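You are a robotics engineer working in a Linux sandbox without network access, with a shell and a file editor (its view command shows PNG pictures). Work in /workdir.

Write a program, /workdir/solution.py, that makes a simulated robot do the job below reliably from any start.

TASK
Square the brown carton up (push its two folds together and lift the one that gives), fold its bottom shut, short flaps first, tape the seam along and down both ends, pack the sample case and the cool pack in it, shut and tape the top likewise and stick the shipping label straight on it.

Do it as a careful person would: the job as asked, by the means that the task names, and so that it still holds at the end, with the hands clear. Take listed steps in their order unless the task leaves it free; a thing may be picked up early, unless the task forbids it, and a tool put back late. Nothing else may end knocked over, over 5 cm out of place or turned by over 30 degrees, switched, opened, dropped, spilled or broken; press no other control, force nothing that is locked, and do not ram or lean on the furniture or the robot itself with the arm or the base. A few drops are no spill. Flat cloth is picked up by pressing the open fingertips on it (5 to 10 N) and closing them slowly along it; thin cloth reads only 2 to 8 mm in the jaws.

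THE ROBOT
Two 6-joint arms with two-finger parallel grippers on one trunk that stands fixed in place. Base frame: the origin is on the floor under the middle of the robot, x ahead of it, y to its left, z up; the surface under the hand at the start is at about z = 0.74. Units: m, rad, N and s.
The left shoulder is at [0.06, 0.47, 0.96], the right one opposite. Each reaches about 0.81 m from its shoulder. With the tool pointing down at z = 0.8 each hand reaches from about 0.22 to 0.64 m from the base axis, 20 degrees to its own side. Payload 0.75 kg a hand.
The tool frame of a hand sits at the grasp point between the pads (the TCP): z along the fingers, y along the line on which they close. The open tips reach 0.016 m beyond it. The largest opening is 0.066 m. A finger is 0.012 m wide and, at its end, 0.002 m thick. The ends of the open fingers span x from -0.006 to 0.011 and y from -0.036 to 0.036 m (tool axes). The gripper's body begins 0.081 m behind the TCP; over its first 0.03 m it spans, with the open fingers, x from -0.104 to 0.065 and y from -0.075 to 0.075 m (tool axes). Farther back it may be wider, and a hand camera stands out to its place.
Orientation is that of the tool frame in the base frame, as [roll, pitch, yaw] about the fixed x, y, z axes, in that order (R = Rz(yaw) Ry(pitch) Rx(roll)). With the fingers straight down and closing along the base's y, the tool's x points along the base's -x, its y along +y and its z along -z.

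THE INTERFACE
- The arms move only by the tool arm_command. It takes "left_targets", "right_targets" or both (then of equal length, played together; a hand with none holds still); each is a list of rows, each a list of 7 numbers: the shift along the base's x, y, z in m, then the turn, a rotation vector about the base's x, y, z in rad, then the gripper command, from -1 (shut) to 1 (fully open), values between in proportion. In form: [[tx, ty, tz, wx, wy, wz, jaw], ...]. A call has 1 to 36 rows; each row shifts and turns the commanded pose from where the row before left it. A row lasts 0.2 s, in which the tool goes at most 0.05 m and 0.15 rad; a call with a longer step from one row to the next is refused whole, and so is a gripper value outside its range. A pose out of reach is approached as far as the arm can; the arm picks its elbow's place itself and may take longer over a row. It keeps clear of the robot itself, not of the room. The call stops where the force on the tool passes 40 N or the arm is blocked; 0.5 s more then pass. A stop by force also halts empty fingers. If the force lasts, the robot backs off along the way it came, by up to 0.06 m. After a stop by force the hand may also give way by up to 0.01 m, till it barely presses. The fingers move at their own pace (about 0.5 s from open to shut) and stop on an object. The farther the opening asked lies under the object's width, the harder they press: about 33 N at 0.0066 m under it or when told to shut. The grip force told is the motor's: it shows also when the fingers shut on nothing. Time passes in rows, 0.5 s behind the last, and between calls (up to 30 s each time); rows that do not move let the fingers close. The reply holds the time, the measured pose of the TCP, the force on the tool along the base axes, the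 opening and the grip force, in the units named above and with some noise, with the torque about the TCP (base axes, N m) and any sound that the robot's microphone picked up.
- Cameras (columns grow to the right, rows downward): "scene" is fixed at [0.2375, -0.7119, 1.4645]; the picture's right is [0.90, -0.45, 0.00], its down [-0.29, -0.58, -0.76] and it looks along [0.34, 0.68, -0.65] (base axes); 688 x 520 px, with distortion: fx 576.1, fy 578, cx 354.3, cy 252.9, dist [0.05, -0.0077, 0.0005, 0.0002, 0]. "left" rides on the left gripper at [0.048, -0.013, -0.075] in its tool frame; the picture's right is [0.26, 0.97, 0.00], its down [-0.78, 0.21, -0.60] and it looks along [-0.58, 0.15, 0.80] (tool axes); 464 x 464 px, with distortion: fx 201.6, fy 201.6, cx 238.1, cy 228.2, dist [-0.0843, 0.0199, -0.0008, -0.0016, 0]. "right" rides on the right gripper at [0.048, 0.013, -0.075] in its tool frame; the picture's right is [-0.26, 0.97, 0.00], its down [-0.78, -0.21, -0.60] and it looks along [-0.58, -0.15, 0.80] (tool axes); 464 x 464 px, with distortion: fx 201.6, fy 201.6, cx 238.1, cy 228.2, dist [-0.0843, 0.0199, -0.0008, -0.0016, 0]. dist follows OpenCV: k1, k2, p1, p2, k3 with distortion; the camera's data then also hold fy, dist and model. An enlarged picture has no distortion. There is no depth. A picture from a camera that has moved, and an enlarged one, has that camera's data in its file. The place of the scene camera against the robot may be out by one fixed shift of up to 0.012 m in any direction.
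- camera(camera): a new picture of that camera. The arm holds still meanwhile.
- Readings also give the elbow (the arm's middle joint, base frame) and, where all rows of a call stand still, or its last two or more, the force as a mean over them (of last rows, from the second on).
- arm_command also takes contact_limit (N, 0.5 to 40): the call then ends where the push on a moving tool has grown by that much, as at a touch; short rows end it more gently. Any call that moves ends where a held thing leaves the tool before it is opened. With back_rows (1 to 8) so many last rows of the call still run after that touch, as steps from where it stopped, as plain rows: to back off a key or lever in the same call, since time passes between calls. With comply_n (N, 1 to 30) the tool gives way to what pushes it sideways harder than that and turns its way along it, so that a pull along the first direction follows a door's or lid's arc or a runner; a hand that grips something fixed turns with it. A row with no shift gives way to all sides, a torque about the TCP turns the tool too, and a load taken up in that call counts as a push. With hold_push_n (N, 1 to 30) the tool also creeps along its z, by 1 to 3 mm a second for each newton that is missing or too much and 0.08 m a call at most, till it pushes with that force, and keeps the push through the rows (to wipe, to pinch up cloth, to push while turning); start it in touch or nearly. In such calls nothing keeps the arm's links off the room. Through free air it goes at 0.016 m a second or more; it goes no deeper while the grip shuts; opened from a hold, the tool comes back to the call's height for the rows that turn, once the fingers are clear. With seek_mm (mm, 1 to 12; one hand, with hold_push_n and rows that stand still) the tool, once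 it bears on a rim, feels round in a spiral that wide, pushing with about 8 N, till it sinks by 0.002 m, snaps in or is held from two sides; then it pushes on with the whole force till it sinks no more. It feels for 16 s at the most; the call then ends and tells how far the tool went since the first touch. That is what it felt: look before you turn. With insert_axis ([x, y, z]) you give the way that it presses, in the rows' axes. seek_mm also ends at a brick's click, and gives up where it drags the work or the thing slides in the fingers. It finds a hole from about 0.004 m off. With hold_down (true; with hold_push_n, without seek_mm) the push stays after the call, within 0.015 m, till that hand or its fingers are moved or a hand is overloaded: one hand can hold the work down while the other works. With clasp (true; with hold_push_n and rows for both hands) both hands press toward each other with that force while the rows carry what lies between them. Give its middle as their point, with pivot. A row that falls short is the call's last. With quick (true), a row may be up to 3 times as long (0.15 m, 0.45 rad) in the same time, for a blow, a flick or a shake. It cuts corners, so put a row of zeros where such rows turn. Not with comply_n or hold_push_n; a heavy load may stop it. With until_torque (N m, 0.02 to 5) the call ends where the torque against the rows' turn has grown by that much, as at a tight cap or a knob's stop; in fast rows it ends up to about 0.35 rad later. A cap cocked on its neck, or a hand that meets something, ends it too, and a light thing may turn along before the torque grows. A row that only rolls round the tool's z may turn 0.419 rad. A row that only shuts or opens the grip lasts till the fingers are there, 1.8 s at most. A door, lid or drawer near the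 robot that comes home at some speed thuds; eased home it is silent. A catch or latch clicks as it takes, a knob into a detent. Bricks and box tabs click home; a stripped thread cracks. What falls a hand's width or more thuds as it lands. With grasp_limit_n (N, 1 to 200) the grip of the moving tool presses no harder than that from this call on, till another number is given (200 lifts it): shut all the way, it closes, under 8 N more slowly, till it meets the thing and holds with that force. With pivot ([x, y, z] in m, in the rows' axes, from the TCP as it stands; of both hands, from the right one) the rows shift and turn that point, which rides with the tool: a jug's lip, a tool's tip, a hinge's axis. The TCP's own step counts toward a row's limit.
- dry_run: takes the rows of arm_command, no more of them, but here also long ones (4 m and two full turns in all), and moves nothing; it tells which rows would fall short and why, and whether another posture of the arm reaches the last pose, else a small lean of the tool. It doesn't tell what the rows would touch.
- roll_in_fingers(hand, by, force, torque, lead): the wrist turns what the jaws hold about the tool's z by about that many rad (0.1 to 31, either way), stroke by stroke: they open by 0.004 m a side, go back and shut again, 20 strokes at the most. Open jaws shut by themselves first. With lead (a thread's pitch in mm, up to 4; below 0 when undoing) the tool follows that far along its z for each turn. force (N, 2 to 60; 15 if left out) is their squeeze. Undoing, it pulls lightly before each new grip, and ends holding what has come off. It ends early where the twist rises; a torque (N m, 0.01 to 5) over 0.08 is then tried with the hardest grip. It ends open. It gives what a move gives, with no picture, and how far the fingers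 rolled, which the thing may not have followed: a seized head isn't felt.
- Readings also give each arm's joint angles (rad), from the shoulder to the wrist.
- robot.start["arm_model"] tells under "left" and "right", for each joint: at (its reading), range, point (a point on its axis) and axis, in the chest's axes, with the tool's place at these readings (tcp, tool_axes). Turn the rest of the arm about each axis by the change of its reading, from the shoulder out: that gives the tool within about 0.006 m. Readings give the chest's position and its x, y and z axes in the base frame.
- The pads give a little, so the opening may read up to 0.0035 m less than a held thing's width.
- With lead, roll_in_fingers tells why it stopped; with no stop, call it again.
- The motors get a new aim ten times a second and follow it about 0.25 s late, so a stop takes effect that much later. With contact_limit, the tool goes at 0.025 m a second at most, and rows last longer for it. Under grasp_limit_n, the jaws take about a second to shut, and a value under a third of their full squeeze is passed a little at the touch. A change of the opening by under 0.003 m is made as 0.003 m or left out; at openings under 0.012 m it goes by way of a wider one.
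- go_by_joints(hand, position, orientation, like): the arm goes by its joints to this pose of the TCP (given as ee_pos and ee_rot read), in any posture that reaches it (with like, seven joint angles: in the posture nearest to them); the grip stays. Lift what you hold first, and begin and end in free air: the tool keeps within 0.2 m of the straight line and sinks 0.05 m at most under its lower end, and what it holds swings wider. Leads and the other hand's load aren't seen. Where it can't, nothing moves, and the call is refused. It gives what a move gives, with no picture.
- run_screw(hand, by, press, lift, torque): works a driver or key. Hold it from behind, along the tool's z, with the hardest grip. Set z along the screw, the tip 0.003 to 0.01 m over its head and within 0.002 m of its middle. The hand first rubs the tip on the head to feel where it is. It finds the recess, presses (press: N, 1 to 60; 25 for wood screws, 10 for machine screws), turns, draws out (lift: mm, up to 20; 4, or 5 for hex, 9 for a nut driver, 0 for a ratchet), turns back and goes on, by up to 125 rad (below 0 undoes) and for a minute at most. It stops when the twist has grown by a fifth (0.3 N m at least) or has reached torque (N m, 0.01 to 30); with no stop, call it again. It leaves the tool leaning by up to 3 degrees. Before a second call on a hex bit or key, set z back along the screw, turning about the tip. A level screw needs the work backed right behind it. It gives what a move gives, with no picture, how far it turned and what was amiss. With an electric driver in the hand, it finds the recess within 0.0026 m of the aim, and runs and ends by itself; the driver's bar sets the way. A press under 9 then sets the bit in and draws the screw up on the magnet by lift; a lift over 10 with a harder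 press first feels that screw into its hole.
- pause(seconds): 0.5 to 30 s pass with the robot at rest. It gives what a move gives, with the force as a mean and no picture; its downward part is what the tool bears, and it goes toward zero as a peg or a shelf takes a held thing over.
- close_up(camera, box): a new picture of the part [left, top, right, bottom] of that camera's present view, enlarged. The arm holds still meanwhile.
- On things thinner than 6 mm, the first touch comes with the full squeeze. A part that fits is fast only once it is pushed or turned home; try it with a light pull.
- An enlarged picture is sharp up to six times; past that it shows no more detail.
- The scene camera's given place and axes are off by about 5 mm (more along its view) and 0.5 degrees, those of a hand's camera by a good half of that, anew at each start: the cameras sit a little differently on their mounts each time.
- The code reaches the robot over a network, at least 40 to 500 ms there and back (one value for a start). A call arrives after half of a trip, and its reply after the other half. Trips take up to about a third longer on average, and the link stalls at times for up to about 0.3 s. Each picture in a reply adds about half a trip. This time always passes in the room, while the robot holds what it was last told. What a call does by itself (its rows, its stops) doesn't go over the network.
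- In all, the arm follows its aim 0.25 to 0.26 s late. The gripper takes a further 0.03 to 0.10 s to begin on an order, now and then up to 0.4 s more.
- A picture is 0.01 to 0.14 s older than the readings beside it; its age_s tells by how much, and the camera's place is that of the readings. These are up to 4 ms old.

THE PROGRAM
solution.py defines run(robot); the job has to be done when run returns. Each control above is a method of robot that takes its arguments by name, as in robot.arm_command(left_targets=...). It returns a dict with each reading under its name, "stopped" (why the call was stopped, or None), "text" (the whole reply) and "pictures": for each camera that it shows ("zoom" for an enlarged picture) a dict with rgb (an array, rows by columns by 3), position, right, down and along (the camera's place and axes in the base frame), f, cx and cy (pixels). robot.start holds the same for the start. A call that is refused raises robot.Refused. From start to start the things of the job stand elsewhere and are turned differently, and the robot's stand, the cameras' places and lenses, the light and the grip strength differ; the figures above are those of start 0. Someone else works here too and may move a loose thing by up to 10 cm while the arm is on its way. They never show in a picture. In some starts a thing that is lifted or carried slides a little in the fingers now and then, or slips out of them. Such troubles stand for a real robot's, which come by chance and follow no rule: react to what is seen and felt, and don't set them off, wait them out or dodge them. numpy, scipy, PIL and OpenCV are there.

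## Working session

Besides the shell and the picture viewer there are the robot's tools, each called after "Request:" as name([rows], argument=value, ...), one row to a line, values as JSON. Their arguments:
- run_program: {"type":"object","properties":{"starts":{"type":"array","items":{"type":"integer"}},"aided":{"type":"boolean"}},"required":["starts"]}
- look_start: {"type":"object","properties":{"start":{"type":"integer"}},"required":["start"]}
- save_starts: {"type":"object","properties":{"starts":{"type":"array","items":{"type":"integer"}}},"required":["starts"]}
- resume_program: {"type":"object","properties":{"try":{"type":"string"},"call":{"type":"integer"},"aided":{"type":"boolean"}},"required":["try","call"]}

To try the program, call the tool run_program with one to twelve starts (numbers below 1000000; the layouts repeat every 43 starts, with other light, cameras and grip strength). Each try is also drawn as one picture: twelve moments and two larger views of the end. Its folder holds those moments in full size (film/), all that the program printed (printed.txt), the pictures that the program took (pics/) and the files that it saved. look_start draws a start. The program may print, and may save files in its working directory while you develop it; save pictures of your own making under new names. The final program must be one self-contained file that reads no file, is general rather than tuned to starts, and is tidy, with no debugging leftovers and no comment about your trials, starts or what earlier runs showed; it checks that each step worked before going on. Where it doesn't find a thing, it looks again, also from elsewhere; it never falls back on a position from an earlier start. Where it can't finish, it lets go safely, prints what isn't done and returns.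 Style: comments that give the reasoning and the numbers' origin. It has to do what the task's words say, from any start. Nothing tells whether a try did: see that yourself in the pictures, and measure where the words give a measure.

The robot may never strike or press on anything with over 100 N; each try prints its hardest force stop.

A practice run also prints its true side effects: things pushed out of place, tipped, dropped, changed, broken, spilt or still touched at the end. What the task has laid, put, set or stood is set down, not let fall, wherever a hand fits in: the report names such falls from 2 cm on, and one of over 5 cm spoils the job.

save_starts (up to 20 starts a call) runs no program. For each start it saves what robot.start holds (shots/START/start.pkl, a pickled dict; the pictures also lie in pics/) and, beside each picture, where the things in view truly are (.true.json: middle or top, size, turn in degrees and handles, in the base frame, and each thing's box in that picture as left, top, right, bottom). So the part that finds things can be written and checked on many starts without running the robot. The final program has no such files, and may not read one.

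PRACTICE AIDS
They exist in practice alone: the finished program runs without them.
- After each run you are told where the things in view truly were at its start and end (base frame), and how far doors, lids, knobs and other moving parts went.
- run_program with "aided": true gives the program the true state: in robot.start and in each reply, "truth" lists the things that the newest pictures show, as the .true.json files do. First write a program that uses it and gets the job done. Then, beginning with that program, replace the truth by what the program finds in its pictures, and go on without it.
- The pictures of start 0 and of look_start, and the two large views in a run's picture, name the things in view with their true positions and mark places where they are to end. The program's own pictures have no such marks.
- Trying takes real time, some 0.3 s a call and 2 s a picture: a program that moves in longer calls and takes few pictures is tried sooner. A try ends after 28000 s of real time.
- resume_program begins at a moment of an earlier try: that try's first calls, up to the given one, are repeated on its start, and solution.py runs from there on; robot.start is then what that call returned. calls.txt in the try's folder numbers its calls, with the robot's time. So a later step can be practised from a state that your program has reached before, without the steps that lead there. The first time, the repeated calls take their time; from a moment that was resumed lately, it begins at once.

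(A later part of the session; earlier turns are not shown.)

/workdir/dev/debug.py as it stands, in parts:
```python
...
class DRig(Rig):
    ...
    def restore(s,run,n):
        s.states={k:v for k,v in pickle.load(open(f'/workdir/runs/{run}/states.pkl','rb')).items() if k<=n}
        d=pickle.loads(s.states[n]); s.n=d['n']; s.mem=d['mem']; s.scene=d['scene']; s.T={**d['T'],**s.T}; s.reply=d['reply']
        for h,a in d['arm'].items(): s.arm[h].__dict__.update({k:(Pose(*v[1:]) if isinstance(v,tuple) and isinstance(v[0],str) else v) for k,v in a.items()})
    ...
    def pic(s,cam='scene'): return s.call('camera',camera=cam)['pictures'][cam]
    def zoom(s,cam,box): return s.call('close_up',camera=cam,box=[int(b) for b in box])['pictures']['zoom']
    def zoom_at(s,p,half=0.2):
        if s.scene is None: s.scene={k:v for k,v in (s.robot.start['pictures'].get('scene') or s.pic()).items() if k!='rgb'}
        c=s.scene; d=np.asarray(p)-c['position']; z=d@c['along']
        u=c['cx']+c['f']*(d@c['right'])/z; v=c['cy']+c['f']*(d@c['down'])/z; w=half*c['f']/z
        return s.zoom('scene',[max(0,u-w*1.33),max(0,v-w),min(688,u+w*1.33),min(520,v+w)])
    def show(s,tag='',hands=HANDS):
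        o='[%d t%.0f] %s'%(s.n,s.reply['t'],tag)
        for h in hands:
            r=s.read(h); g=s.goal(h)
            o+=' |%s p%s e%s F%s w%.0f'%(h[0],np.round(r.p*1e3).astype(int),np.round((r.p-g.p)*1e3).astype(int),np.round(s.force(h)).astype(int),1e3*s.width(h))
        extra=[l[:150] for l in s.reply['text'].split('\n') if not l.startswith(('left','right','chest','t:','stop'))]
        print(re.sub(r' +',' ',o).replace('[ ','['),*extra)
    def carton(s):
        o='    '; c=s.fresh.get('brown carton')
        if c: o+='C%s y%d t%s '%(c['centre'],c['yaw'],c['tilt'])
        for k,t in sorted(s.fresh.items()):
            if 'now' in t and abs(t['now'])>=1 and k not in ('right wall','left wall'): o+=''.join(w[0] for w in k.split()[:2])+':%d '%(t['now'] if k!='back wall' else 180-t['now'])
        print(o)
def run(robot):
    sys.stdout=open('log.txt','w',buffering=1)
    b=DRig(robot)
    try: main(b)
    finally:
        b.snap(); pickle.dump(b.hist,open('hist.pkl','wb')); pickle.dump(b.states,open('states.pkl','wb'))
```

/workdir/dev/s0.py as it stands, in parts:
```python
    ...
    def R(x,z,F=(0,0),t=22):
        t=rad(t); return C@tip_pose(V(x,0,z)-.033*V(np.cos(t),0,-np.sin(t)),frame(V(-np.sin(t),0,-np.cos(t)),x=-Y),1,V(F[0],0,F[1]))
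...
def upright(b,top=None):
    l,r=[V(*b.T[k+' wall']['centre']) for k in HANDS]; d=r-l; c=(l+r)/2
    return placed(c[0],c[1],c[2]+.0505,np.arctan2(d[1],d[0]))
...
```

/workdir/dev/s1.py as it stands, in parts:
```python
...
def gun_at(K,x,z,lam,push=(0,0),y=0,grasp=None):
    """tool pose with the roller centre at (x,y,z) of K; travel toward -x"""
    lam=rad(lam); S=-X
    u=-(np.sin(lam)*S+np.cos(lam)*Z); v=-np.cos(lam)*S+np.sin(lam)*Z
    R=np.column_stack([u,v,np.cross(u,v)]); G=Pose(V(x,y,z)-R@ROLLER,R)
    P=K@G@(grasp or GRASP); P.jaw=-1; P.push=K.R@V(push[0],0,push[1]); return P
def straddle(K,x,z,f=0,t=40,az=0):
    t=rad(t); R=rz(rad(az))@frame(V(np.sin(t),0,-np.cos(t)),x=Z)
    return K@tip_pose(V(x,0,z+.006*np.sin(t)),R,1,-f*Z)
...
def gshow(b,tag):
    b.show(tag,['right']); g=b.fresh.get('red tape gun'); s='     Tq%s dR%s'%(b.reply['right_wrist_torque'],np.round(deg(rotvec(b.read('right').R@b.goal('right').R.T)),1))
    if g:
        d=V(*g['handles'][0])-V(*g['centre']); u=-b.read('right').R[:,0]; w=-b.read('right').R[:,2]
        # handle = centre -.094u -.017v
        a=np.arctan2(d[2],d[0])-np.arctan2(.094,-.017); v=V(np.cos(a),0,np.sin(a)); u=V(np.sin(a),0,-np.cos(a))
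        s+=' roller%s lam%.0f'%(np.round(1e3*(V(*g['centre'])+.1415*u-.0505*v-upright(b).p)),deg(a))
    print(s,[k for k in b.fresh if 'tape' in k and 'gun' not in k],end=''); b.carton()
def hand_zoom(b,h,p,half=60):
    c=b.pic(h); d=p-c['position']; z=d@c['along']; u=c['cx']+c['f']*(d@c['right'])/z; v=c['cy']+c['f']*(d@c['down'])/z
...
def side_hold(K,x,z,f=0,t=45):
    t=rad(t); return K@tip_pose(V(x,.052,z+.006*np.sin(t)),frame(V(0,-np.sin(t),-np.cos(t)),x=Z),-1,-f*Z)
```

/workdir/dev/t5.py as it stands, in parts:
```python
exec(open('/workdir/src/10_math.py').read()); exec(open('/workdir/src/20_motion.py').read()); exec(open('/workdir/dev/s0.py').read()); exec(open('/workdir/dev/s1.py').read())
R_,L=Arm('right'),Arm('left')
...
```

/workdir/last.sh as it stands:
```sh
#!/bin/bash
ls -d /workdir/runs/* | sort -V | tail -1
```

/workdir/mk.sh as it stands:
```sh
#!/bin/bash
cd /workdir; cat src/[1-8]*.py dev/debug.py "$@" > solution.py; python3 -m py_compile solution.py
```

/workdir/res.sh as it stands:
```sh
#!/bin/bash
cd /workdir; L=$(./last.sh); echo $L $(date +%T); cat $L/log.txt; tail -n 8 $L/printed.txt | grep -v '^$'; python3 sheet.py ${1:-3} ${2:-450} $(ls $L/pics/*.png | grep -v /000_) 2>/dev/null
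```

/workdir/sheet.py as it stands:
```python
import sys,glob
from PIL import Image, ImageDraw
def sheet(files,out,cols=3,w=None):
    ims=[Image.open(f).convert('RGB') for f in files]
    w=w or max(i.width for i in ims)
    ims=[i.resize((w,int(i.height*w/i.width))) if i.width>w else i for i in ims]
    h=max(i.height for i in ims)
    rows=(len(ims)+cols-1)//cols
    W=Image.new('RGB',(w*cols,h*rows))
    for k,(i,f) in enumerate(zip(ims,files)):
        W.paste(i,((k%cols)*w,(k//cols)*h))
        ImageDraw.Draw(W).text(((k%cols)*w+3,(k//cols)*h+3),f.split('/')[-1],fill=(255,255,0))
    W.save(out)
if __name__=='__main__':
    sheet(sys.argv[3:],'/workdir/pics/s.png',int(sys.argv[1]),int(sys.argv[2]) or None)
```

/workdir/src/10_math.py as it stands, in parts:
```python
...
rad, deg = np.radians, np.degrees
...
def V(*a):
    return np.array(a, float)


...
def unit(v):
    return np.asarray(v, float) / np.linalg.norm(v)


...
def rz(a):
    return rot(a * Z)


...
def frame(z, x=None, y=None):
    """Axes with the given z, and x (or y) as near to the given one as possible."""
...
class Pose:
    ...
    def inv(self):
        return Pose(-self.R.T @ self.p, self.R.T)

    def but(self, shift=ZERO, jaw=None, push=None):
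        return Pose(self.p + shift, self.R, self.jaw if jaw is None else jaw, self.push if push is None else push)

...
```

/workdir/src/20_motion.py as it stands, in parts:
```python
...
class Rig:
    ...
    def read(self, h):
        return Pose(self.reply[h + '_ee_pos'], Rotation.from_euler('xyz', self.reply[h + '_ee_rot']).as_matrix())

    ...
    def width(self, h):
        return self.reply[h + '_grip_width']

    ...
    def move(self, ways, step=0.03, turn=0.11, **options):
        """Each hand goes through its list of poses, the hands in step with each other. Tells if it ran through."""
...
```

```bash
cd /workdir && ./res.sh 4 450
```

```text
/workdir/runs/046_start24 08:32:11
right margin 0.38 [1.04 0.58 0.83 0.   1.73 2.64] [0.7  0.23 1.56 0.   1.35 0.79]
[66 t208] off |l p[337 287 1053] e[-3 -4 -2] F[2 -1 0] w0 |r p[380 -200 1047] e[1 -1 3] F[0 2 -2] w30
    C[0.379, -0.202, 0.864] y-6 t90 bt:1 bw:90 lb:83 rb:84 
[ 0.386  -0.128   0.9145] -5.924581981982494
left margin 0.40 [0.72 0.42 1.25 0.8  1.05 1.93] [0.91 0.82 0.85 0.52 1.02 2.2 ]
right margin 0.61 [ 0.19 -0.15  2.    0.92  1.17  1.54] [0.54 0.16 1.97 0.8  0.76 1.69]
[72 t223] folded |l p[395 -88 934] e[5 6 1] F[-3 3 4] w0 |r p[384 -164 935] e[2 -2 2] F[0 0 6] w0
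    C[0.382, -0.197, 0.864] y-9 t90 bb:82 bw:89 fb:87 ft:1 lb:89 rb:89 
    C[0.382, -0.197, 0.864] y-9 t90 bb:84 bw:89 fb:88 ft:1 lb:89 rb:89 
[74 t236] off |l p[397 -28 990] e[1 2 -1] F[6 -6 -1] w0 |r p[374 -225 989] e[-2 1 -1] F[4 2 0] w0
    C[0.379, -0.198, 0.864] y-9 t90 bb:49 bw:89 fb:51 ft:1 lb:87 rb:87 
right margin 0.37 [ 0.17 -0.03  2.13  0.    1.04  0.17] [0.17 0.35 2.26 0.   0.52 0.17]
[78 t244] at gun |l p[395 32 1070] e[-1 2 0] F[3 -2 -1] w0 |r p[365 -417 760] e[0 0 -1] F[-5 -1 0] w50
[79 t246] grip |l p[395 32 1071] e[-1 2 0] F[3 -3 0] w0 |r p[366 -417 759] e[1 0 -2] F[-2 0 2] w22
[80 t250] lifted |l p[395 32 1071] e[-1 2 1] F[3 -3 0] w0 |r p[364 -418 1060] e[-1 0 -1] F[1 0 -8] w22
    gun {'centre': [0.408, -0.401, 1.063], 'yaw': -1.0, 'tilt': 8, 'handles': [[0.316, -0.417, 1.076]]} []
left margin 0.53 [ 1.32  0.54  1.12 -0.65  0.89 -2.2 ] [ 1.32  0.62  1.31 -0.84  0.68 -1.93]
    C[0.379, -0.198, 0.864] y-9 t90 bb:49 bw:89 fb:51 ft:1 lb:87 rb:87 
[84 t263] press |l p[302 -105 929] e[-2 2 -3] F[0 -1 18] w66 |r p[365 -417 1064] e[0 0 3] F[1 0 -4] w22
    C[0.38, -0.192, 0.864] y-9 t90 bb:90 bt:5 bw:89 fb:90 lb:90 rb:90 
right margin 0.16 [0.26 0.52 1.25 1.66 1.17 1.34] [ 0.93 -0.11  2.52  2.52  0.95 -0.04]
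[85 t268] gun ready |r p[572 -146 1124] e[0 0 0] F[-8 -4 -5] w22
     Tq[-0.06, 0.04, 0.12] dR[0. 0. 0.] roller[143. -28.  21.] lam0 []    C[0.38, -0.192, 0.864] y-9 t90 bb:90 bt:5 bw:89 fb:90 lb:90 rb:90 
[87 t271] near |r p[571 -144 1045] e[-1 0 0] F[7 1 -6] w22
     Tq[0.11, 0.06, -0.04] dR[-0.3  0.1  0.1] roller[129. -27. -55.] lam-4 []    C[0.38, -0.192, 0.864] y-9 t90 bb:90 bt:4 bw:89 fb:90 lb:90 rb:90 
[88 t272] at |r p[560 -144 1046] e[0 -2 0] F[10 2 -7] w22
     Tq[-0.05, -0.09, 0.08] dR[-0.7 -0.7 -0.2] roller[122. -28. -54.] lam-3 []    C[0.38, -0.192, 0.864] y-9 t90 bb:90 bt:4 bw:89 fb:90 lb:90 rb:90 
[89 t273] press 3.0 |r p[560 -144 1047] e[-1 -2 -1] F[7 1 -6] w22
     Tq[-0.18, -0.43, -0.15] dR[-0.4 -0.7 -0.2] roller[121. -27. -53.] lam-3 []    C[0.38, -0.192, 0.864] y-9 t90 bb:90 bt:4 bw:89 fb:90 lb:90 rb:90 
[90 t274] press 5.0 |r p[559 -143 1047] e[-1 -1 -1] F[10 1 -7] w22
     Tq[-0.12, -0.7, 0.05] dR[-0.4 -0.2 -0.2] roller[122. -26. -54.] lam-2 []    C[0.38, -0.192, 0.864] y-9 t90 bb:90 bt:4 bw:89 fb:90 lb:90 rb:90 
[91 t275] press 7.0 |r p[556 -138 1048] e[-5 4 -1] F[8 0 -6] w22
     Tq[-0.15, -0.8, -0.16] dR[-0.3  0.5  0.4] roller[123. -23. -54.] lam-1 []    C[0.38, -0.192, 0.864] y-9 t90 bb:90 bt:4 bw:89 fb:90 lb:90 rb:90 
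[93 t278] up |r p[556 -138 1082] e[-4 5 -3] F[5 0 -8] w22 heard: rip
     Tq[0.06, -0.54, 0.03] dR[-0.3  1.   0.8] roller[122. -22. -20.] lam-2 []    C[0.38, -0.192, 0.864] y-9 t90 bb:90 bt:4 bw:89 fb:90 lb:90 rb:90 
```

View /workdir/pics/s.png

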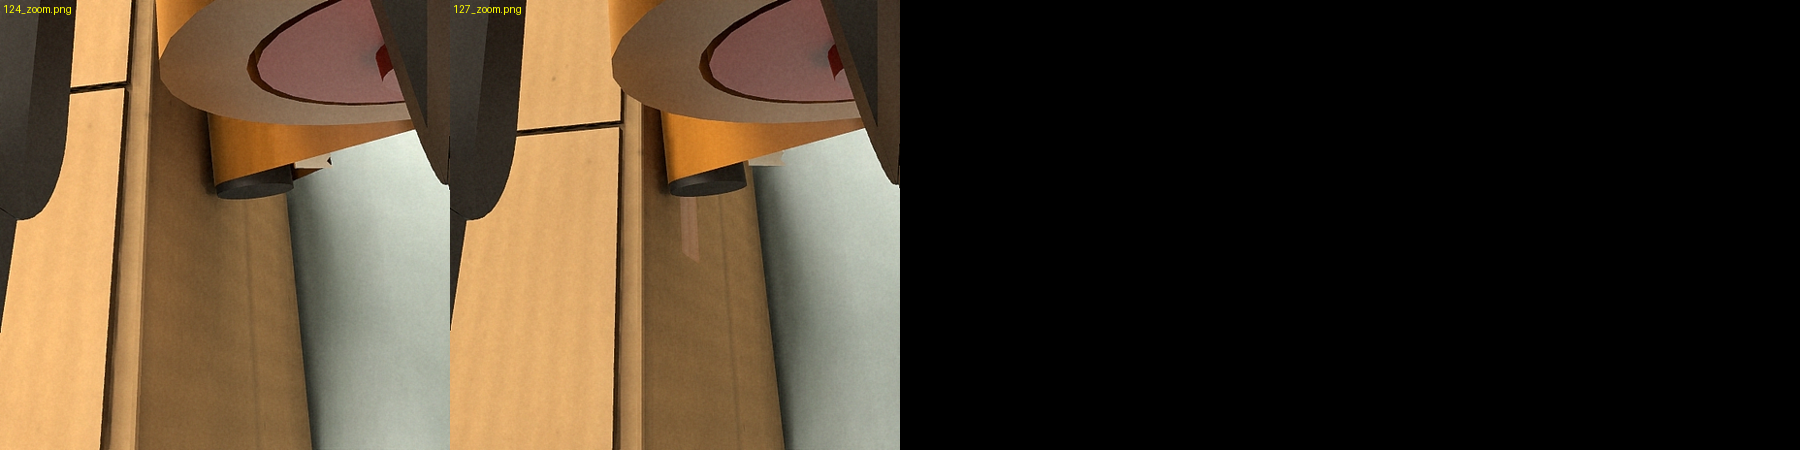

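```bash
cd /workdir && cat > dev/e21.py <<'EOF'
def main(b):
    b.restore('046_start24',94)
    K=upright(b); y=-.012
    G=lambda x,z,l,p=(0,0): gun_at(K,x,z,l,p,y=y*min(1,(.13-x)/.05))
    b.move(dict(right=[G(.121,.006,-5,(-4,0)),G(.117,.02,-3,(-2,0)),G(.105,.022,0)]),step=.005); gshow(b,'over')
    b.move(dict(right=[G(.098,.014,0,(0,-3)),G(.09,.014,0,(0,-8))]),step=.005); gshow(b,'down')
    b.zoom('right',[190,330,320,460])
    b.move(dict(right=G(-.035,.014,0,(0,-8))),step=.008); gshow(b,'top')
    b.zoom('right',[190,330,320,460]); b.pic('left')
    S=lambda x,z,f=0: straddle(K,x,z,f,az=-28,t=48)
    b.move(dict(left=[S(-.078,.002),S(-.085,.03),S(-.085,.06).but(shift=K.R@V(0,.08,0),jaw=-1),side_hold(K,0,.06).but(shift=K.R@V(0,.04,0)),side_hold(K,.03,.02)])); b.show('left over'); b.carton()
    b.move(dict(left=[side_hold(K,.03,.002),side_hold(K,.03,.002,16)]),step=.005); b.show('left holds'); b.carton()
    b.zoom_at(K.p,.18)
    b.move(dict(right=[G(-.07,.014,25,(0,-8)),G(-.1,.014,45,(0,-8))]),step=.008,turn=.06); gshow(b,'edge')
    b.move(dict(right=[G(-.11,.014,47,(0,-3)),G(-.122,.008,47),G(-.122,-.008,47,(3,0)),G(-.121,-.015,47,(6,0))]),step=.005); gshow(b,'round')
    b.move(dict(right=G(-.121,-.06,47,(6,0))),step=.005); gshow(b,'down')
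    b.zoom('right',[190,330,320,460]); b.zoom_at(K.p,.18)
    for l in (40,33,26,19):
        b.move(dict(right=G(-.121,-.06,l,(3,0))),turn=.05); gshow(b,'lean %d'%l)
        b.zoom('right',[190,330,320,460])
EOF
./mk.sh dev/s0.py dev/s1.py dev/e21.py
```

```text
(no output)
```

Request:
resume_program(try="046_start24", call=94, aided=true)

```text
start 24: the program ran to its end; ended at 308 s after 22 calls; force stops 0; side effects: shipper left is still touched; shipper left top is still touched; tape gun is still touched; picture: runs/047_start24/film.png
truly, at the start (base frame, m): brown carton middle [0.367, -0.028, 0.742], turned -90.0 degrees; sample case middle [0.414, 0.22, 0.771], turned -90.0 degrees; brown carton inside top [0.322, -0.028, 0.816], turned -90.0 degrees; cool pack middle [0.31, 0.22, 0.761], turned -90.0 degrees; shipping label middle [0.536, 0.19, 0.815], turned -90.0 degrees; brown carton left wall middle [0.367, 0.005, 0.748], turned to 2.0 degrees (shut 90.0, open 0.0); brown carton left bottom flap middle [0.283, 0.005, 0.748], turned to 0.0 degrees (shut 90.0, open 0.0); brown carton front bottom flap middle [0.279, -0.028, 0.742], turned to 0.0 degrees (shut 90.0, open 0.0); brown carton back wall middle [0.367, -0.173, 0.751], turned to 178.0 degrees (shut 90.0, open 0.0); brown carton left top flap middle [0.451, 0.005, 0.748], turned to 0.0 degrees (shut 90.0, open 0.0); brown carton back bottom flap middle [0.279, -0.173, 0.751], turned to 0.0 degrees (shut 90.0, open 0.0); brown carton front top flap middle [0.455, -0.028, 0.742], turned to 0.0 degrees (shut 90.0, open 0.0); brown carton back top flap middle [0.455, -0.173, 0.751], turned to 0.0 degrees (shut 90.0, open 0.0); cold goods tray middle [0.362, 0.22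, 0.748], turned -90.0 degrees; label feeder middle [0.562, 0.19, 0.777], turned -90.0 degrees; red tape gun middle [0.407, -0.4, 0.769], turned 0.0 degrees
truly, at the end (base frame, m): brown carton middle [0.281, -0.171, 0.866], turned 1.0 degrees; sample case middle [0.414, 0.22, 0.771], turned -90.0 degrees; brown carton inside top [0.278, -0.097, 0.911], turned 1.0 degrees; cool pack middle [0.31, 0.22, 0.761], turned -90.0 degrees; shipping label middle [0.536, 0.19, 0.815], turned -90.0 degrees; red tape gun middle [0.318, -0.115, 1.029], turned 4.0 degrees; brown carton right bottom flap middle [0.35, -0.095, 0.915], turned to 89.7 degrees (shut 90.0, open 0.0); brown carton back bottom flap middle [0.281, -0.06, 0.917], turned to 89.9 degrees (shut 90.0, open 0.0); brown carton front bottom flap middle [0.279, -0.134, 0.917], turned to 89.8 degrees (shut 90.0, open 0.0); brown carton back wall middle [0.281, -0.023, 0.866], turned to 91.3 degrees (shut 90.0, open 0.0); brown carton left bottom flap middle [0.21, -0.099, 0.911], turned to 89.7 degrees (shut 90.0, open 0.0); brown carton right wall middle [0.388, -0.095, 0.869], turned to 88.7 degrees (shut 90.0, open 0.0); brown carton left wall middle [0.174, -0.099, 0.863], turned to 88.7 degrees (shut 90.0, open 0.0); brown carton back top flap middle [0.284, -0.023, 0.779], turned to 0.8 degrees (shut 90.0, open 0.0); brown carton right top flap middle [0.39, -0.095, 0.786], turned to 0.2 degrees (shut 90.0, open 0.0); cold goods tray middle [0.362, 0.22, 0.748], turned -90.0 degrees
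truly, parts that move: brown carton left wall turns from 90 (shut) to 0 (open) degrees: 2 at the start, 2 to 91.8 on the way, 88.7 at the end; brown carton left bottom flap turns from 90 (shut) to 0 (open) degrees: 0 at the start, 0 to 90 on the way, 89.7 at the end; brown carton front bottom flap turns from 90 (shut) to 0 (open) degrees: 0 at the start, -2 to 90.3 on the way, 89.8 at the end; brown carton back wall turns from 90 (shut) to 0 (open) degrees: 178 at the start, 88.2 to 178 on the way, 91.3 at the end; brown carton left top flap turns from 90 (shut) to 0 (open) degrees: 0 at the start, 0 to 0 on the way, -0 at the end; brown carton back bottom flap turns from 90 (shut) to 0 (open) degrees: 0 at the start, 0 to 90.3 on the way, 89.9 at the end; brown carton front top flap turns from 90 (shut) to 0 (open) degrees: 0 at the start, -0.7 to 5.2 on the way, 1.3 at the end; brown carton back top flap turns from 90 (shut) to 0 (open) degrees: 0 at the start, -1.3 to 5 on the way, 0.8 at the end
```

```bash
cd /workdir && ./res.sh 4 450
```

```text
/workdir/runs/047_start24 08:35:18
[95 t281] over |r p[529 -138 1121] e[1 -1 1] F[9 2 -4] w22
     Tq[0.09, 0.03, 0.19] dR[-0.3  0.4 -0.2] roller[107. -23.  16.] lam2 []    C[0.38, -0.192, 0.864] y-9 t90 bb:90 bt:4 bw:89 fb:90 lb:90 rb:90 
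[96 t283] down |r p[519 -144 1112] e[6 -6 0] F[11 2 6] w22 heard: rip
     Tq[0.07, -0.61, 0.16] dR[-1.4 -4.7 -0.8] roller[113. -29.   7.] lam7 []    C[0.38, -0.193, 0.864] y-9 t90 bb:90 bt:4 bw:89 fb:90 lb:90 rb:90 
[98 t287] top |r p[419 -149 1097] e[30 -27 -15] F[18 -2 -4] w28 heard: rip
     Tq[-0.41, -1.87, -0.07] dR[ -4.9 -10.4  -4.5] roller[115. -32.  -5.] lam34 []    C[0.366, -0.199, 0.872] y-9 t90 bb:90 bt:-1 bw:89 fb:90 ft:5 lb:90 rb:90 
  STOP 101 left hand out of reach, approached as far as the arm can: row 13 (row 13: joint 6 at its end (1 is at the shoulder); short by 0.006 m and 0.052 rad)
[101 t290] left over |l p[344 -17 993] e[0 0 0] F[-2 5 -1] w0 |r p[393 -126 1095] e[4 -4 -17] F[7 2 -4] w23 heard: rip
    C[0.28, -0.172, 0.87] y1 t90 bb:90 bw:89 fb:90 ft:1 lb:89 rb:89 
  STOP 102 left hand out of reach, approached as far as the arm can: row 1 (row 1: joint 6 at its end (1 is at the shoulder); short by 0.004 m and 0.035 rad)
[102 t291] left holds |l p[344 -20 994] e[0 0 0] F[-3 4 0] w0 |r p[393 -126 1095] e[4 -5 -17] F[7 4 -4] w23
    C[0.28, -0.172, 0.87] y1 t90 bb:90 bw:89 fb:90 ft:1 lb:89 rb:89 
[104 t297] edge |r p[212 -101 1081] e[25 -10 -1] F[14 4 2] w26 heard: rip
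     Tq[0.39, -1.52, -0.03] dR[-1.7 -3.3 -4.4] roller[115. -16.  17.] lam66 []    C[0.26, -0.169, 0.905] y3 t91 bb:89 bw:87 fb:89 ft:1 lb:89 rb:89 
[105 t300] round |r p[184 -94 1058] e[24 -6 9] F[4 2 3] w26 heard: rip
     Tq[-0.04, -0.8, 0.15] dR[-0.9 -9.2 -4. ] roller[99. -6. 29.] lam76 []    C[0.262, -0.169, 0.902] y2 t94 bb:89 bw:88 fb:89 ft:1 lb:89 rb:89 
[106 t303] down |r p[195 -94 1019] e[34 -7 15] F[10 1 7] w27
     Tq[-0.01, -1.58, 0.2] dR[ -0.5 -12.9  -5.9] roller[109.  -5.  20.] lam-279 []    C[0.271, -0.172, 0.888] y0 t92 bb:89 bw:89 fb:89 ft:1 lb:89 rb:89 
[109 t304] lean 40 |r p[205 -97 1032] e[25 -6 16] F[7 -1 -2] w27
     Tq[0.15, -1.55, -0.22] dR[ -0.4 -13.4  -4.9] roller[112.  -9.  17.] lam76 []    C[0.273, -0.17, 0.886] y1 t92 bb:89 bw:88 fb:89 ft:1 lb:89 rb:89 
[111 t306] lean 33 |r p[225 -101 1040] e[25 -8 14] F[8 0 -3] w27
     Tq[0.23, -1.52, 0.01] dR[ -0.7 -12.8  -4.5] roller[115. -12.   6.] lam68 []    C[0.276, -0.171, 0.879] y1 t91 bb:89 bw:88 fb:89 ft:1 lb:89 rb:89 
[113 t307] lean 26 |r p[244 -106 1046] e[23 -9 12] F[8 1 -3] w27
     Tq[0.07, -1.43, 0.16] dR[ -1.3 -12.9  -4.1] roller[118. -14.  -2.] lam61 []    C[0.278, -0.172, 0.873] y1 t91 bb:89 bw:88 fb:89 ft:1 lb:89 rb:89 
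[115 t308] lean 19 |r p[266 -109 1049] e[23 -10 10] F[5 -1 0] w27
     Tq[0.08, -1.46, 0.04] dR[ -1.3 -12.6  -4.1] roller[121. -18. -12.] lam53 []    C[0.281, -0.172, 0.866] y1 t90 bb:89 bw:88 fb:89 ft:1 lb:89 rb:89 
```

View /workdir/pics/s.png

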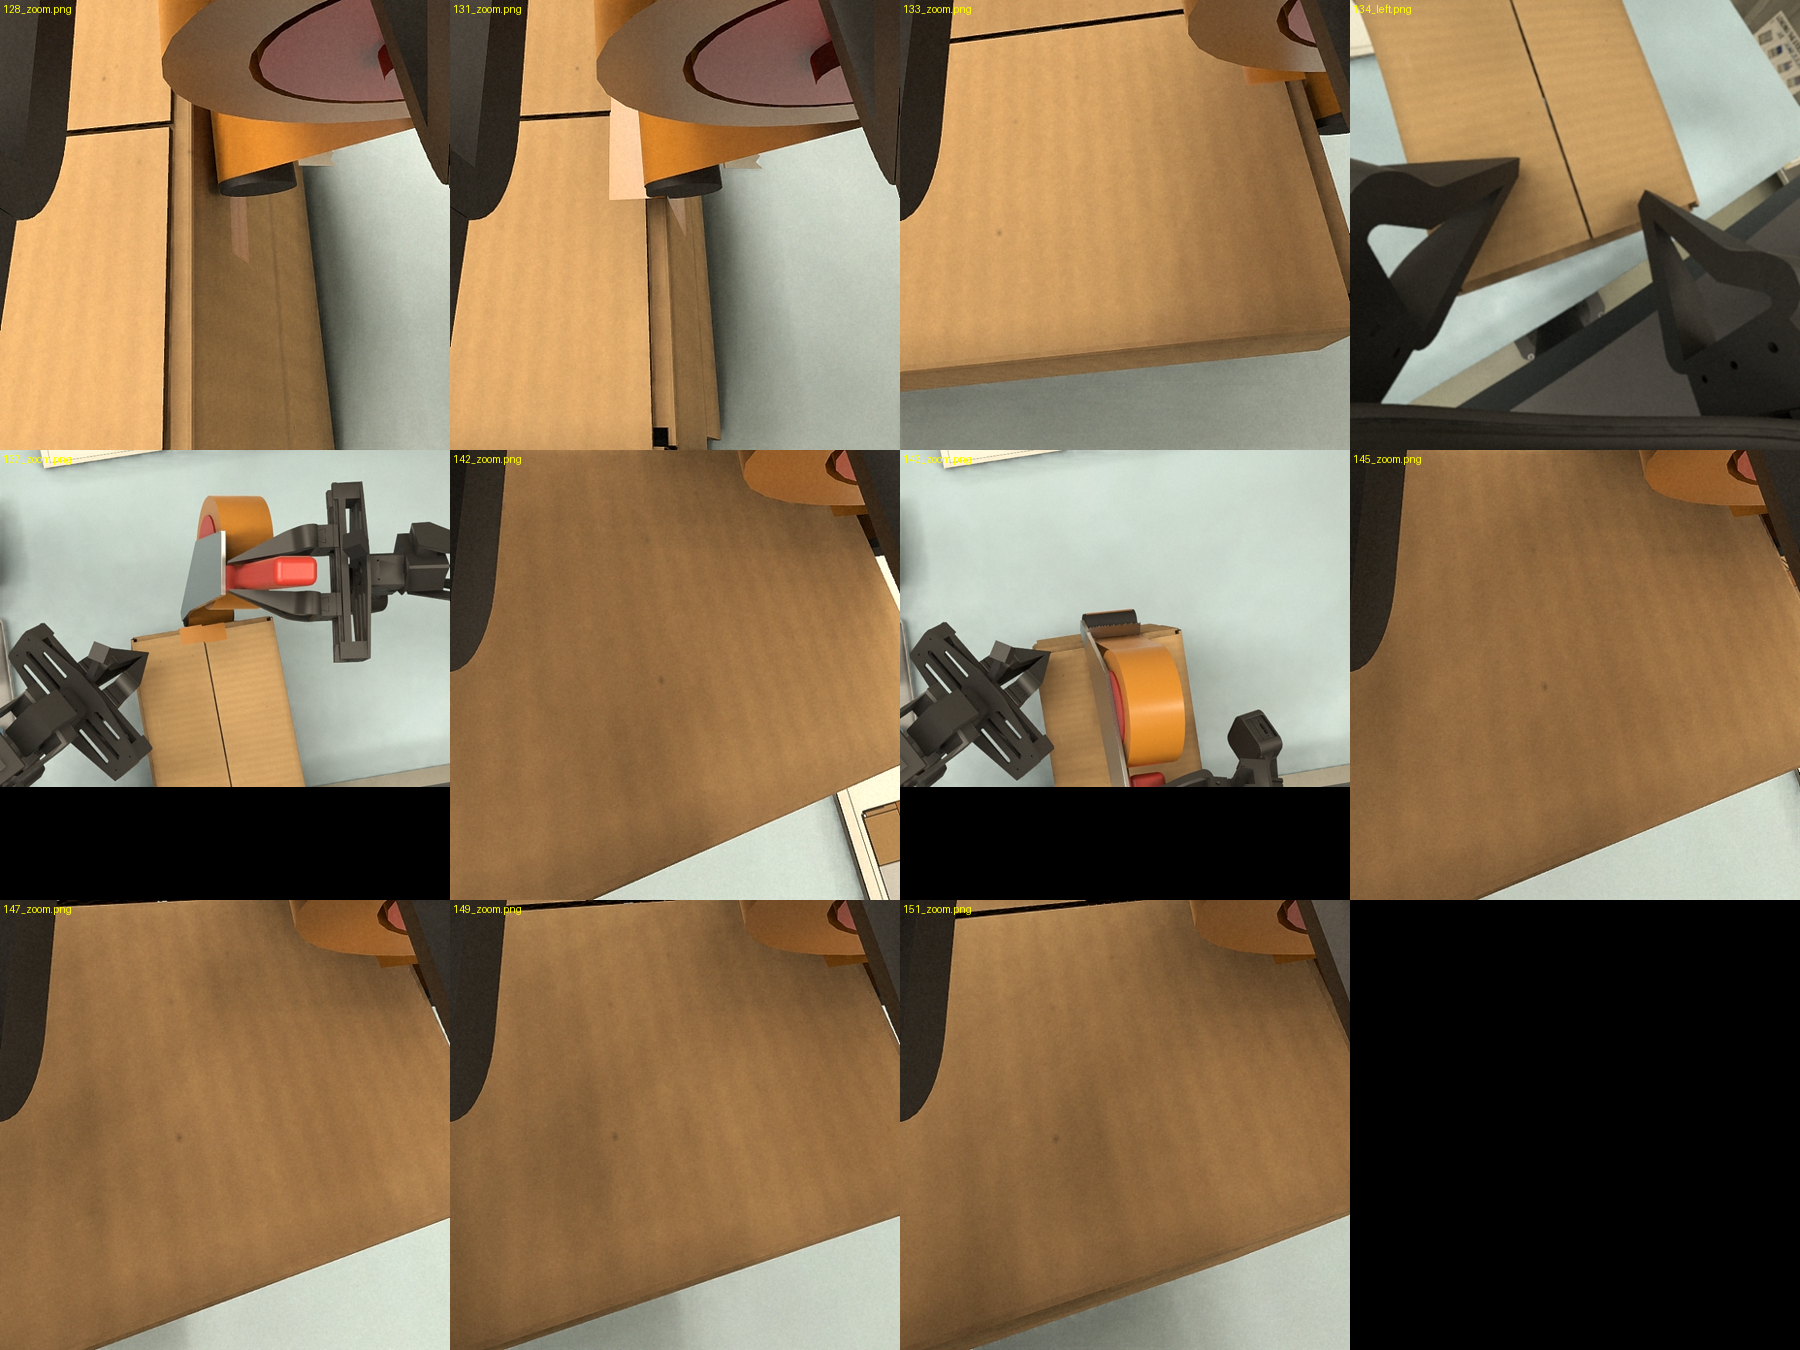

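```bash
cd /workdir
python3 - <<'EOF'
s=open('/workdir/dev/s1.py').read()
s=s.replace("frame(V(0,-np.sin(t),-np.cos(t)),x=Z),-1,-f*Z)","rz(rad(-60))@frame(V(np.sin(t),0,-np.cos(t)),x=Z),-1,-f*Z)")
s=s.replace("""np.round(1e3*(V(*g['centre'])+.1415*u-.0505*v-upright(b).p))""","""np.round(1e3*(upright(b).inv()@roller_true(b)))""")
s=s.replace("""end=''); b.carton()""","""end=''); b.carton()
    if b.width('right')>.0245 or b.halted: b.zoom_at(upright(b).p,.2); raise SystemExit""")
s+='''
def roller_true(b):
    g=b.fresh['red tape gun']; c=V(*g['centre']); d=V(*g['handles'][0])-c
    w=-b.read('right').R[:,2]; d=unit(d); w=unit(w-d*(w@d)); e=np.cross(w,d)   # d=-(.984u+.178v)
    u=-.984*d+.178*e; v=-.178*d-.984*e
    return c+.1415*u-.0505*v
'''
open('/workdir/dev/s1.py','w').write(s)
s=open('/workdir/dev/e21.py').read()
s=s.replace("G(.117,.02,-3,(-2,0)),G(.105,.022,0)]","G(.117,.02,-5,(-2,0)),G(.1,.024,-5),G(.08,.022,-3)]").replace("[G(.098,.014,0,(0,-3)),G(.09,.014,0,(0,-8))]","[G(.076,.016,-3,(0,-2)),G(.07,.014,0,(0,-6))]").replace("(0,-8)","(0,-6)")
open('/workdir/dev/e21.py','w').write(s)
s=open('/workdir/dev/debug.py').read()
s=s.replace("    try: main(b)\n","    try: main(b)\n    except SystemExit: print('GUARD')\n")
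open('/workdir/dev/debug.py','w').write(s)
EOF
./mk.sh dev/s0.py dev/s1.py dev/e21.py
```

```text
(no output)
```

Request:
resume_program(try="046_start24", call=94, aided=true)

```text
start 24: the program ran to its end; ended at 309 s after 22 calls; force stops 0; side effects: tape gun is still touched; picture: runs/048_start24/film.png
truly, at the start (base frame, m): brown carton middle [0.367, -0.028, 0.742], turned -90.0 degrees; sample case middle [0.414, 0.22, 0.771], turned -90.0 degrees; brown carton inside top [0.322, -0.028, 0.816], turned -90.0 degrees; cool pack middle [0.31, 0.22, 0.761], turned -90.0 degrees; shipping label middle [0.536, 0.19, 0.815], turned -90.0 degrees; brown carton left wall middle [0.367, 0.005, 0.748], turned to 2.0 degrees (shut 90.0, open 0.0); brown carton left bottom flap middle [0.283, 0.005, 0.748], turned to 0.0 degrees (shut 90.0, open 0.0); brown carton front bottom flap middle [0.279, -0.028, 0.742], turned to 0.0 degrees (shut 90.0, open 0.0); brown carton back wall middle [0.367, -0.173, 0.751], turned to 178.0 degrees (shut 90.0, open 0.0); brown carton left top flap middle [0.451, 0.005, 0.748], turned to 0.0 degrees (shut 90.0, open 0.0); brown carton back bottom flap middle [0.279, -0.173, 0.751], turned to 0.0 degrees (shut 90.0, open 0.0); brown carton front top flap middle [0.455, -0.028, 0.742], turned to 0.0 degrees (shut 90.0, open 0.0); brown carton back top flap middle [0.455, -0.173, 0.751], turned to 0.0 degrees (shut 90.0, open 0.0); cold goods tray middle [0.362, 0.22, 0.748], turned -90.0 degrees; label feeder middle [0.562, 0.19, 0.777], turned -90.0 degrees; red tape gun middle [0.407, -0.4, 0.769], turned 0.0 degrees
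truly, at the end (base frame, m): brown carton middle [0.417, -0.201, 0.864], turned -7.0 degrees; sample case middle [0.414, 0.22, 0.771], turned -90.0 degrees; brown carton inside top [0.426, -0.128, 0.909], turned -7.0 degrees; cool pack middle [0.31, 0.22, 0.761], turned -90.0 degrees; shipping label middle [0.536, 0.19, 0.815], turned -90.0 degrees; red tape gun middle [0.277, -0.109, 1.006], turned 7.0 degrees; brown carton back bottom flap middle [0.43, -0.09, 0.915], turned to 90.2 degrees (shut 90.0, open 0.0); brown carton left bottom flap middle [0.356, -0.119, 0.911], turned to 90.0 degrees (shut 90.0, open 0.0); brown carton back wall middle [0.435, -0.054, 0.864], turned to 90.2 degrees (shut 90.0, open 0.0); brown carton left wall middle [0.32, -0.115, 0.864], turned to 89.8 degrees (shut 90.0, open 0.0); brown carton front bottom flap middle [0.421, -0.165, 0.914], turned to 90.3 degrees (shut 90.0, open 0.0); brown carton right bottom flap middle [0.495, -0.136, 0.911], turned to 90.0 degrees (shut 90.0, open 0.0); brown carton back top flap middle [0.435, -0.055, 0.776], turned to 1.4 degrees (shut 90.0, open 0.0); brown carton right wall middle [0.532, -0.14, 0.864], turned to 89.8 degrees (shut 90.0, open 0.0); brown carton left top flap middle [0.32, -0.115, 0.78], turned to -0.0 degrees (shut 90.0, open 0.0); cold goods tray middle [0.362, 0.22, 0.748], turned -90.0 degrees
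truly, parts that move: brown carton left wall turns from 90 (shut) to 0 (open) degrees: 2 at the start, 2 to 89.8 on the way, 89.8 at the end; brown carton left bottom flap turns from 90 (shut) to 0 (open) degrees: 0 at the start, 0 to 90 on the way, 90 at the end; brown carton front bottom flap turns from 90 (shut) to 0 (open) degrees: 0 at the start, 0 to 90.3 on the way, 90.3 at the end; brown carton back wall turns from 90 (shut) to 0 (open) degrees: 178 at the start, 90.2 to 178 on the way, 90.2 at the end; brown carton left top flap turns from 90 (shut) to 0 (open) degrees: 0 at the start, 0 to 0 on the way, -0 at the end; brown carton back bottom flap turns from 90 (shut) to 0 (open) degrees: 0 at the start, 0 to 90.3 on the way, 90.2 at the end; brown carton front top flap turns from 90 (shut) to 0 (open) degrees: 0 at the start, 0 to 0 on the way, 0 at the end; brown carton back top flap turns from 90 (shut) to 0 (open) degrees: 0 at the start, 0 to 1.4 on the way, 1.4 at the end
```

```bash
cd /workdir && ./res.sh 4 450
```

```text
/workdir/runs/048_start24 08:37:01
[95 t282] over |r p[512 -141 1119] e[0 -1 1] F[9 2 -5] w22
     Tq[-0.01, 0.06, 0.19] dR[-0.5  0.2 -0. ] roller[80.  7. 18.] lam-1 []    C[0.38, -0.192, 0.864] y-9 t90 bb:90 bw:89 fb:90 lb:90 rb:90 
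[96 t284] down |r p[494 -141 1117] e[2 -3 5] F[6 1 5] w22 heard: snap, rip
     Tq[-0.04, 0.09, 0.15] dR[-0.  -0.7 -0.3] roller[74.  7. 14.] lam2 []    C[0.38, -0.192, 0.864] y-9 t90 bb:90 bw:89 fb:90 lb:90 rb:90 
[98 t287] top |r p[391 -125 1117] e[2 -4 5] F[5 2 6] w22 heard: rip, rip
     Tq[0.06, 0.13, 0.15] dR[-0.  -1.1 -0.4] roller[-29.   8.  15.] lam3 []    C[0.38, -0.192, 0.864] y-9 t90 bb:90 bw:89 fb:90 lb:90 rb:90 
  STOP 101 left hand out of reach, approached as far as the arm can: row 13 (row 13: joint 6 at its end (1 is at the shoulder); short by 0.004 m and 0.017 rad)
[101 t291] left over |l p[367 -17 991] e[0 0 0] F[-3 5 -1] w0 |r p[390 -125 1117] e[1 -4 5] F[4 1 5] w22
    C[0.38, -0.193, 0.864] y-9 t90 bb:90 bw:89 fb:90 lb:90 rb:90 
  STOP 102 left hand out of reach, approached as far as the arm can: row 2 (row 2: joint 6 at its end (1 is at the shoulder); short by 0.005 m and 0.017 rad)
[102 t292] left holds |l p[369 -21 988] e[0 0 0] F[-4 4 -1] w0 |r p[390 -125 1117] e[1 -4 5] F[4 1 5] w22
    C[0.38, -0.193, 0.864] y-9 t90 bb:90 bw:89 fb:90 lb:90 rb:90 
[104 t298] edge |r p[186 -92 1080] e[0 -1 -2] F[2 3 2] w22 heard: rip, rip, rip, rip
     Tq[-0.19, -0.34, -0.08] dR[-1.   0.5 -0.6] roller[-99.   9.  14.] lam46 []    C[0.379, -0.194, 0.864] y-9 t90 bb:90 bw:89 fb:90 lb:90 rb:90 
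[105 t301] round |r p[173 -91 1051] e[12 -4 2] F[0 0 0] w22
     Tq[-0.06, 0.33, -0.02] dR[-0.5 -2.3 -2.4] roller[-121.   12.   -5.] lam51 []    C[0.401, -0.199, 0.864] y-7 t90 bb:90 bw:89 fb:90 lb:90 rb:90 
[106 t304] down |r p[176 -90 1006] e[15 -3 2] F[0 1 0] w22
     Tq[-0.07, 0.31, 0.04] dR[-0.6 -2.4 -3.2] roller[-120.   10.  -51.] lam50 []    C[0.402, -0.2, 0.864] y-7 t90 bb:90 bw:89 fb:90 lb:90 rb:90 
[109 t305] lean 40 |r p[186 -92 1018] e[7 -1 2] F[0 0 -10] w22
     Tq[0.14, 0.23, 0.0] dR[-0.7 -2.1 -1.2] roller[-131.   16.  -53.] lam43 []    C[0.402, -0.2, 0.864] y-7 t90 bb:90 bt:1 bw:89 fb:90 lb:90 rb:90 
[111 t306] lean 33 |r p[206 -95 1028] e[6 -2 2] F[0 0 -10] w22
     Tq[0.24, 0.22, 0.01] dR[-0.7 -2.3 -1.1] roller[-129.   13.  -54.] lam36 []    C[0.402, -0.2, 0.864] y-7 t90 bb:90 bw:89 fb:90 lb:90 rb:90 
[113 t308] lean 26 |r p[226 -99 1036] e[5 -3 2] F[-1 0 -7] w22
     Tq[-0.1, 0.25, -0.1] dR[-0.8 -2.4 -1.2] roller[-132.   15.  -55.] lam30 []    C[0.405, -0.2, 0.864] y-7 t90 bb:90 bw:89 fb:90 lb:90 rb:90 
[115 t309] lean 19 |r p[249 -103 1040] e[6 -3 1] F[-4 -3 -2] w22
     Tq[-0.09, 0.3, -0.09] dR[-0.7 -2.1 -1.1] roller[-142.   15.  -58.] lam23 []    C[0.417, -0.201, 0.864] y-7 t90 bb:90 bw:89 fb:90 lb:90 rb:90 
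```

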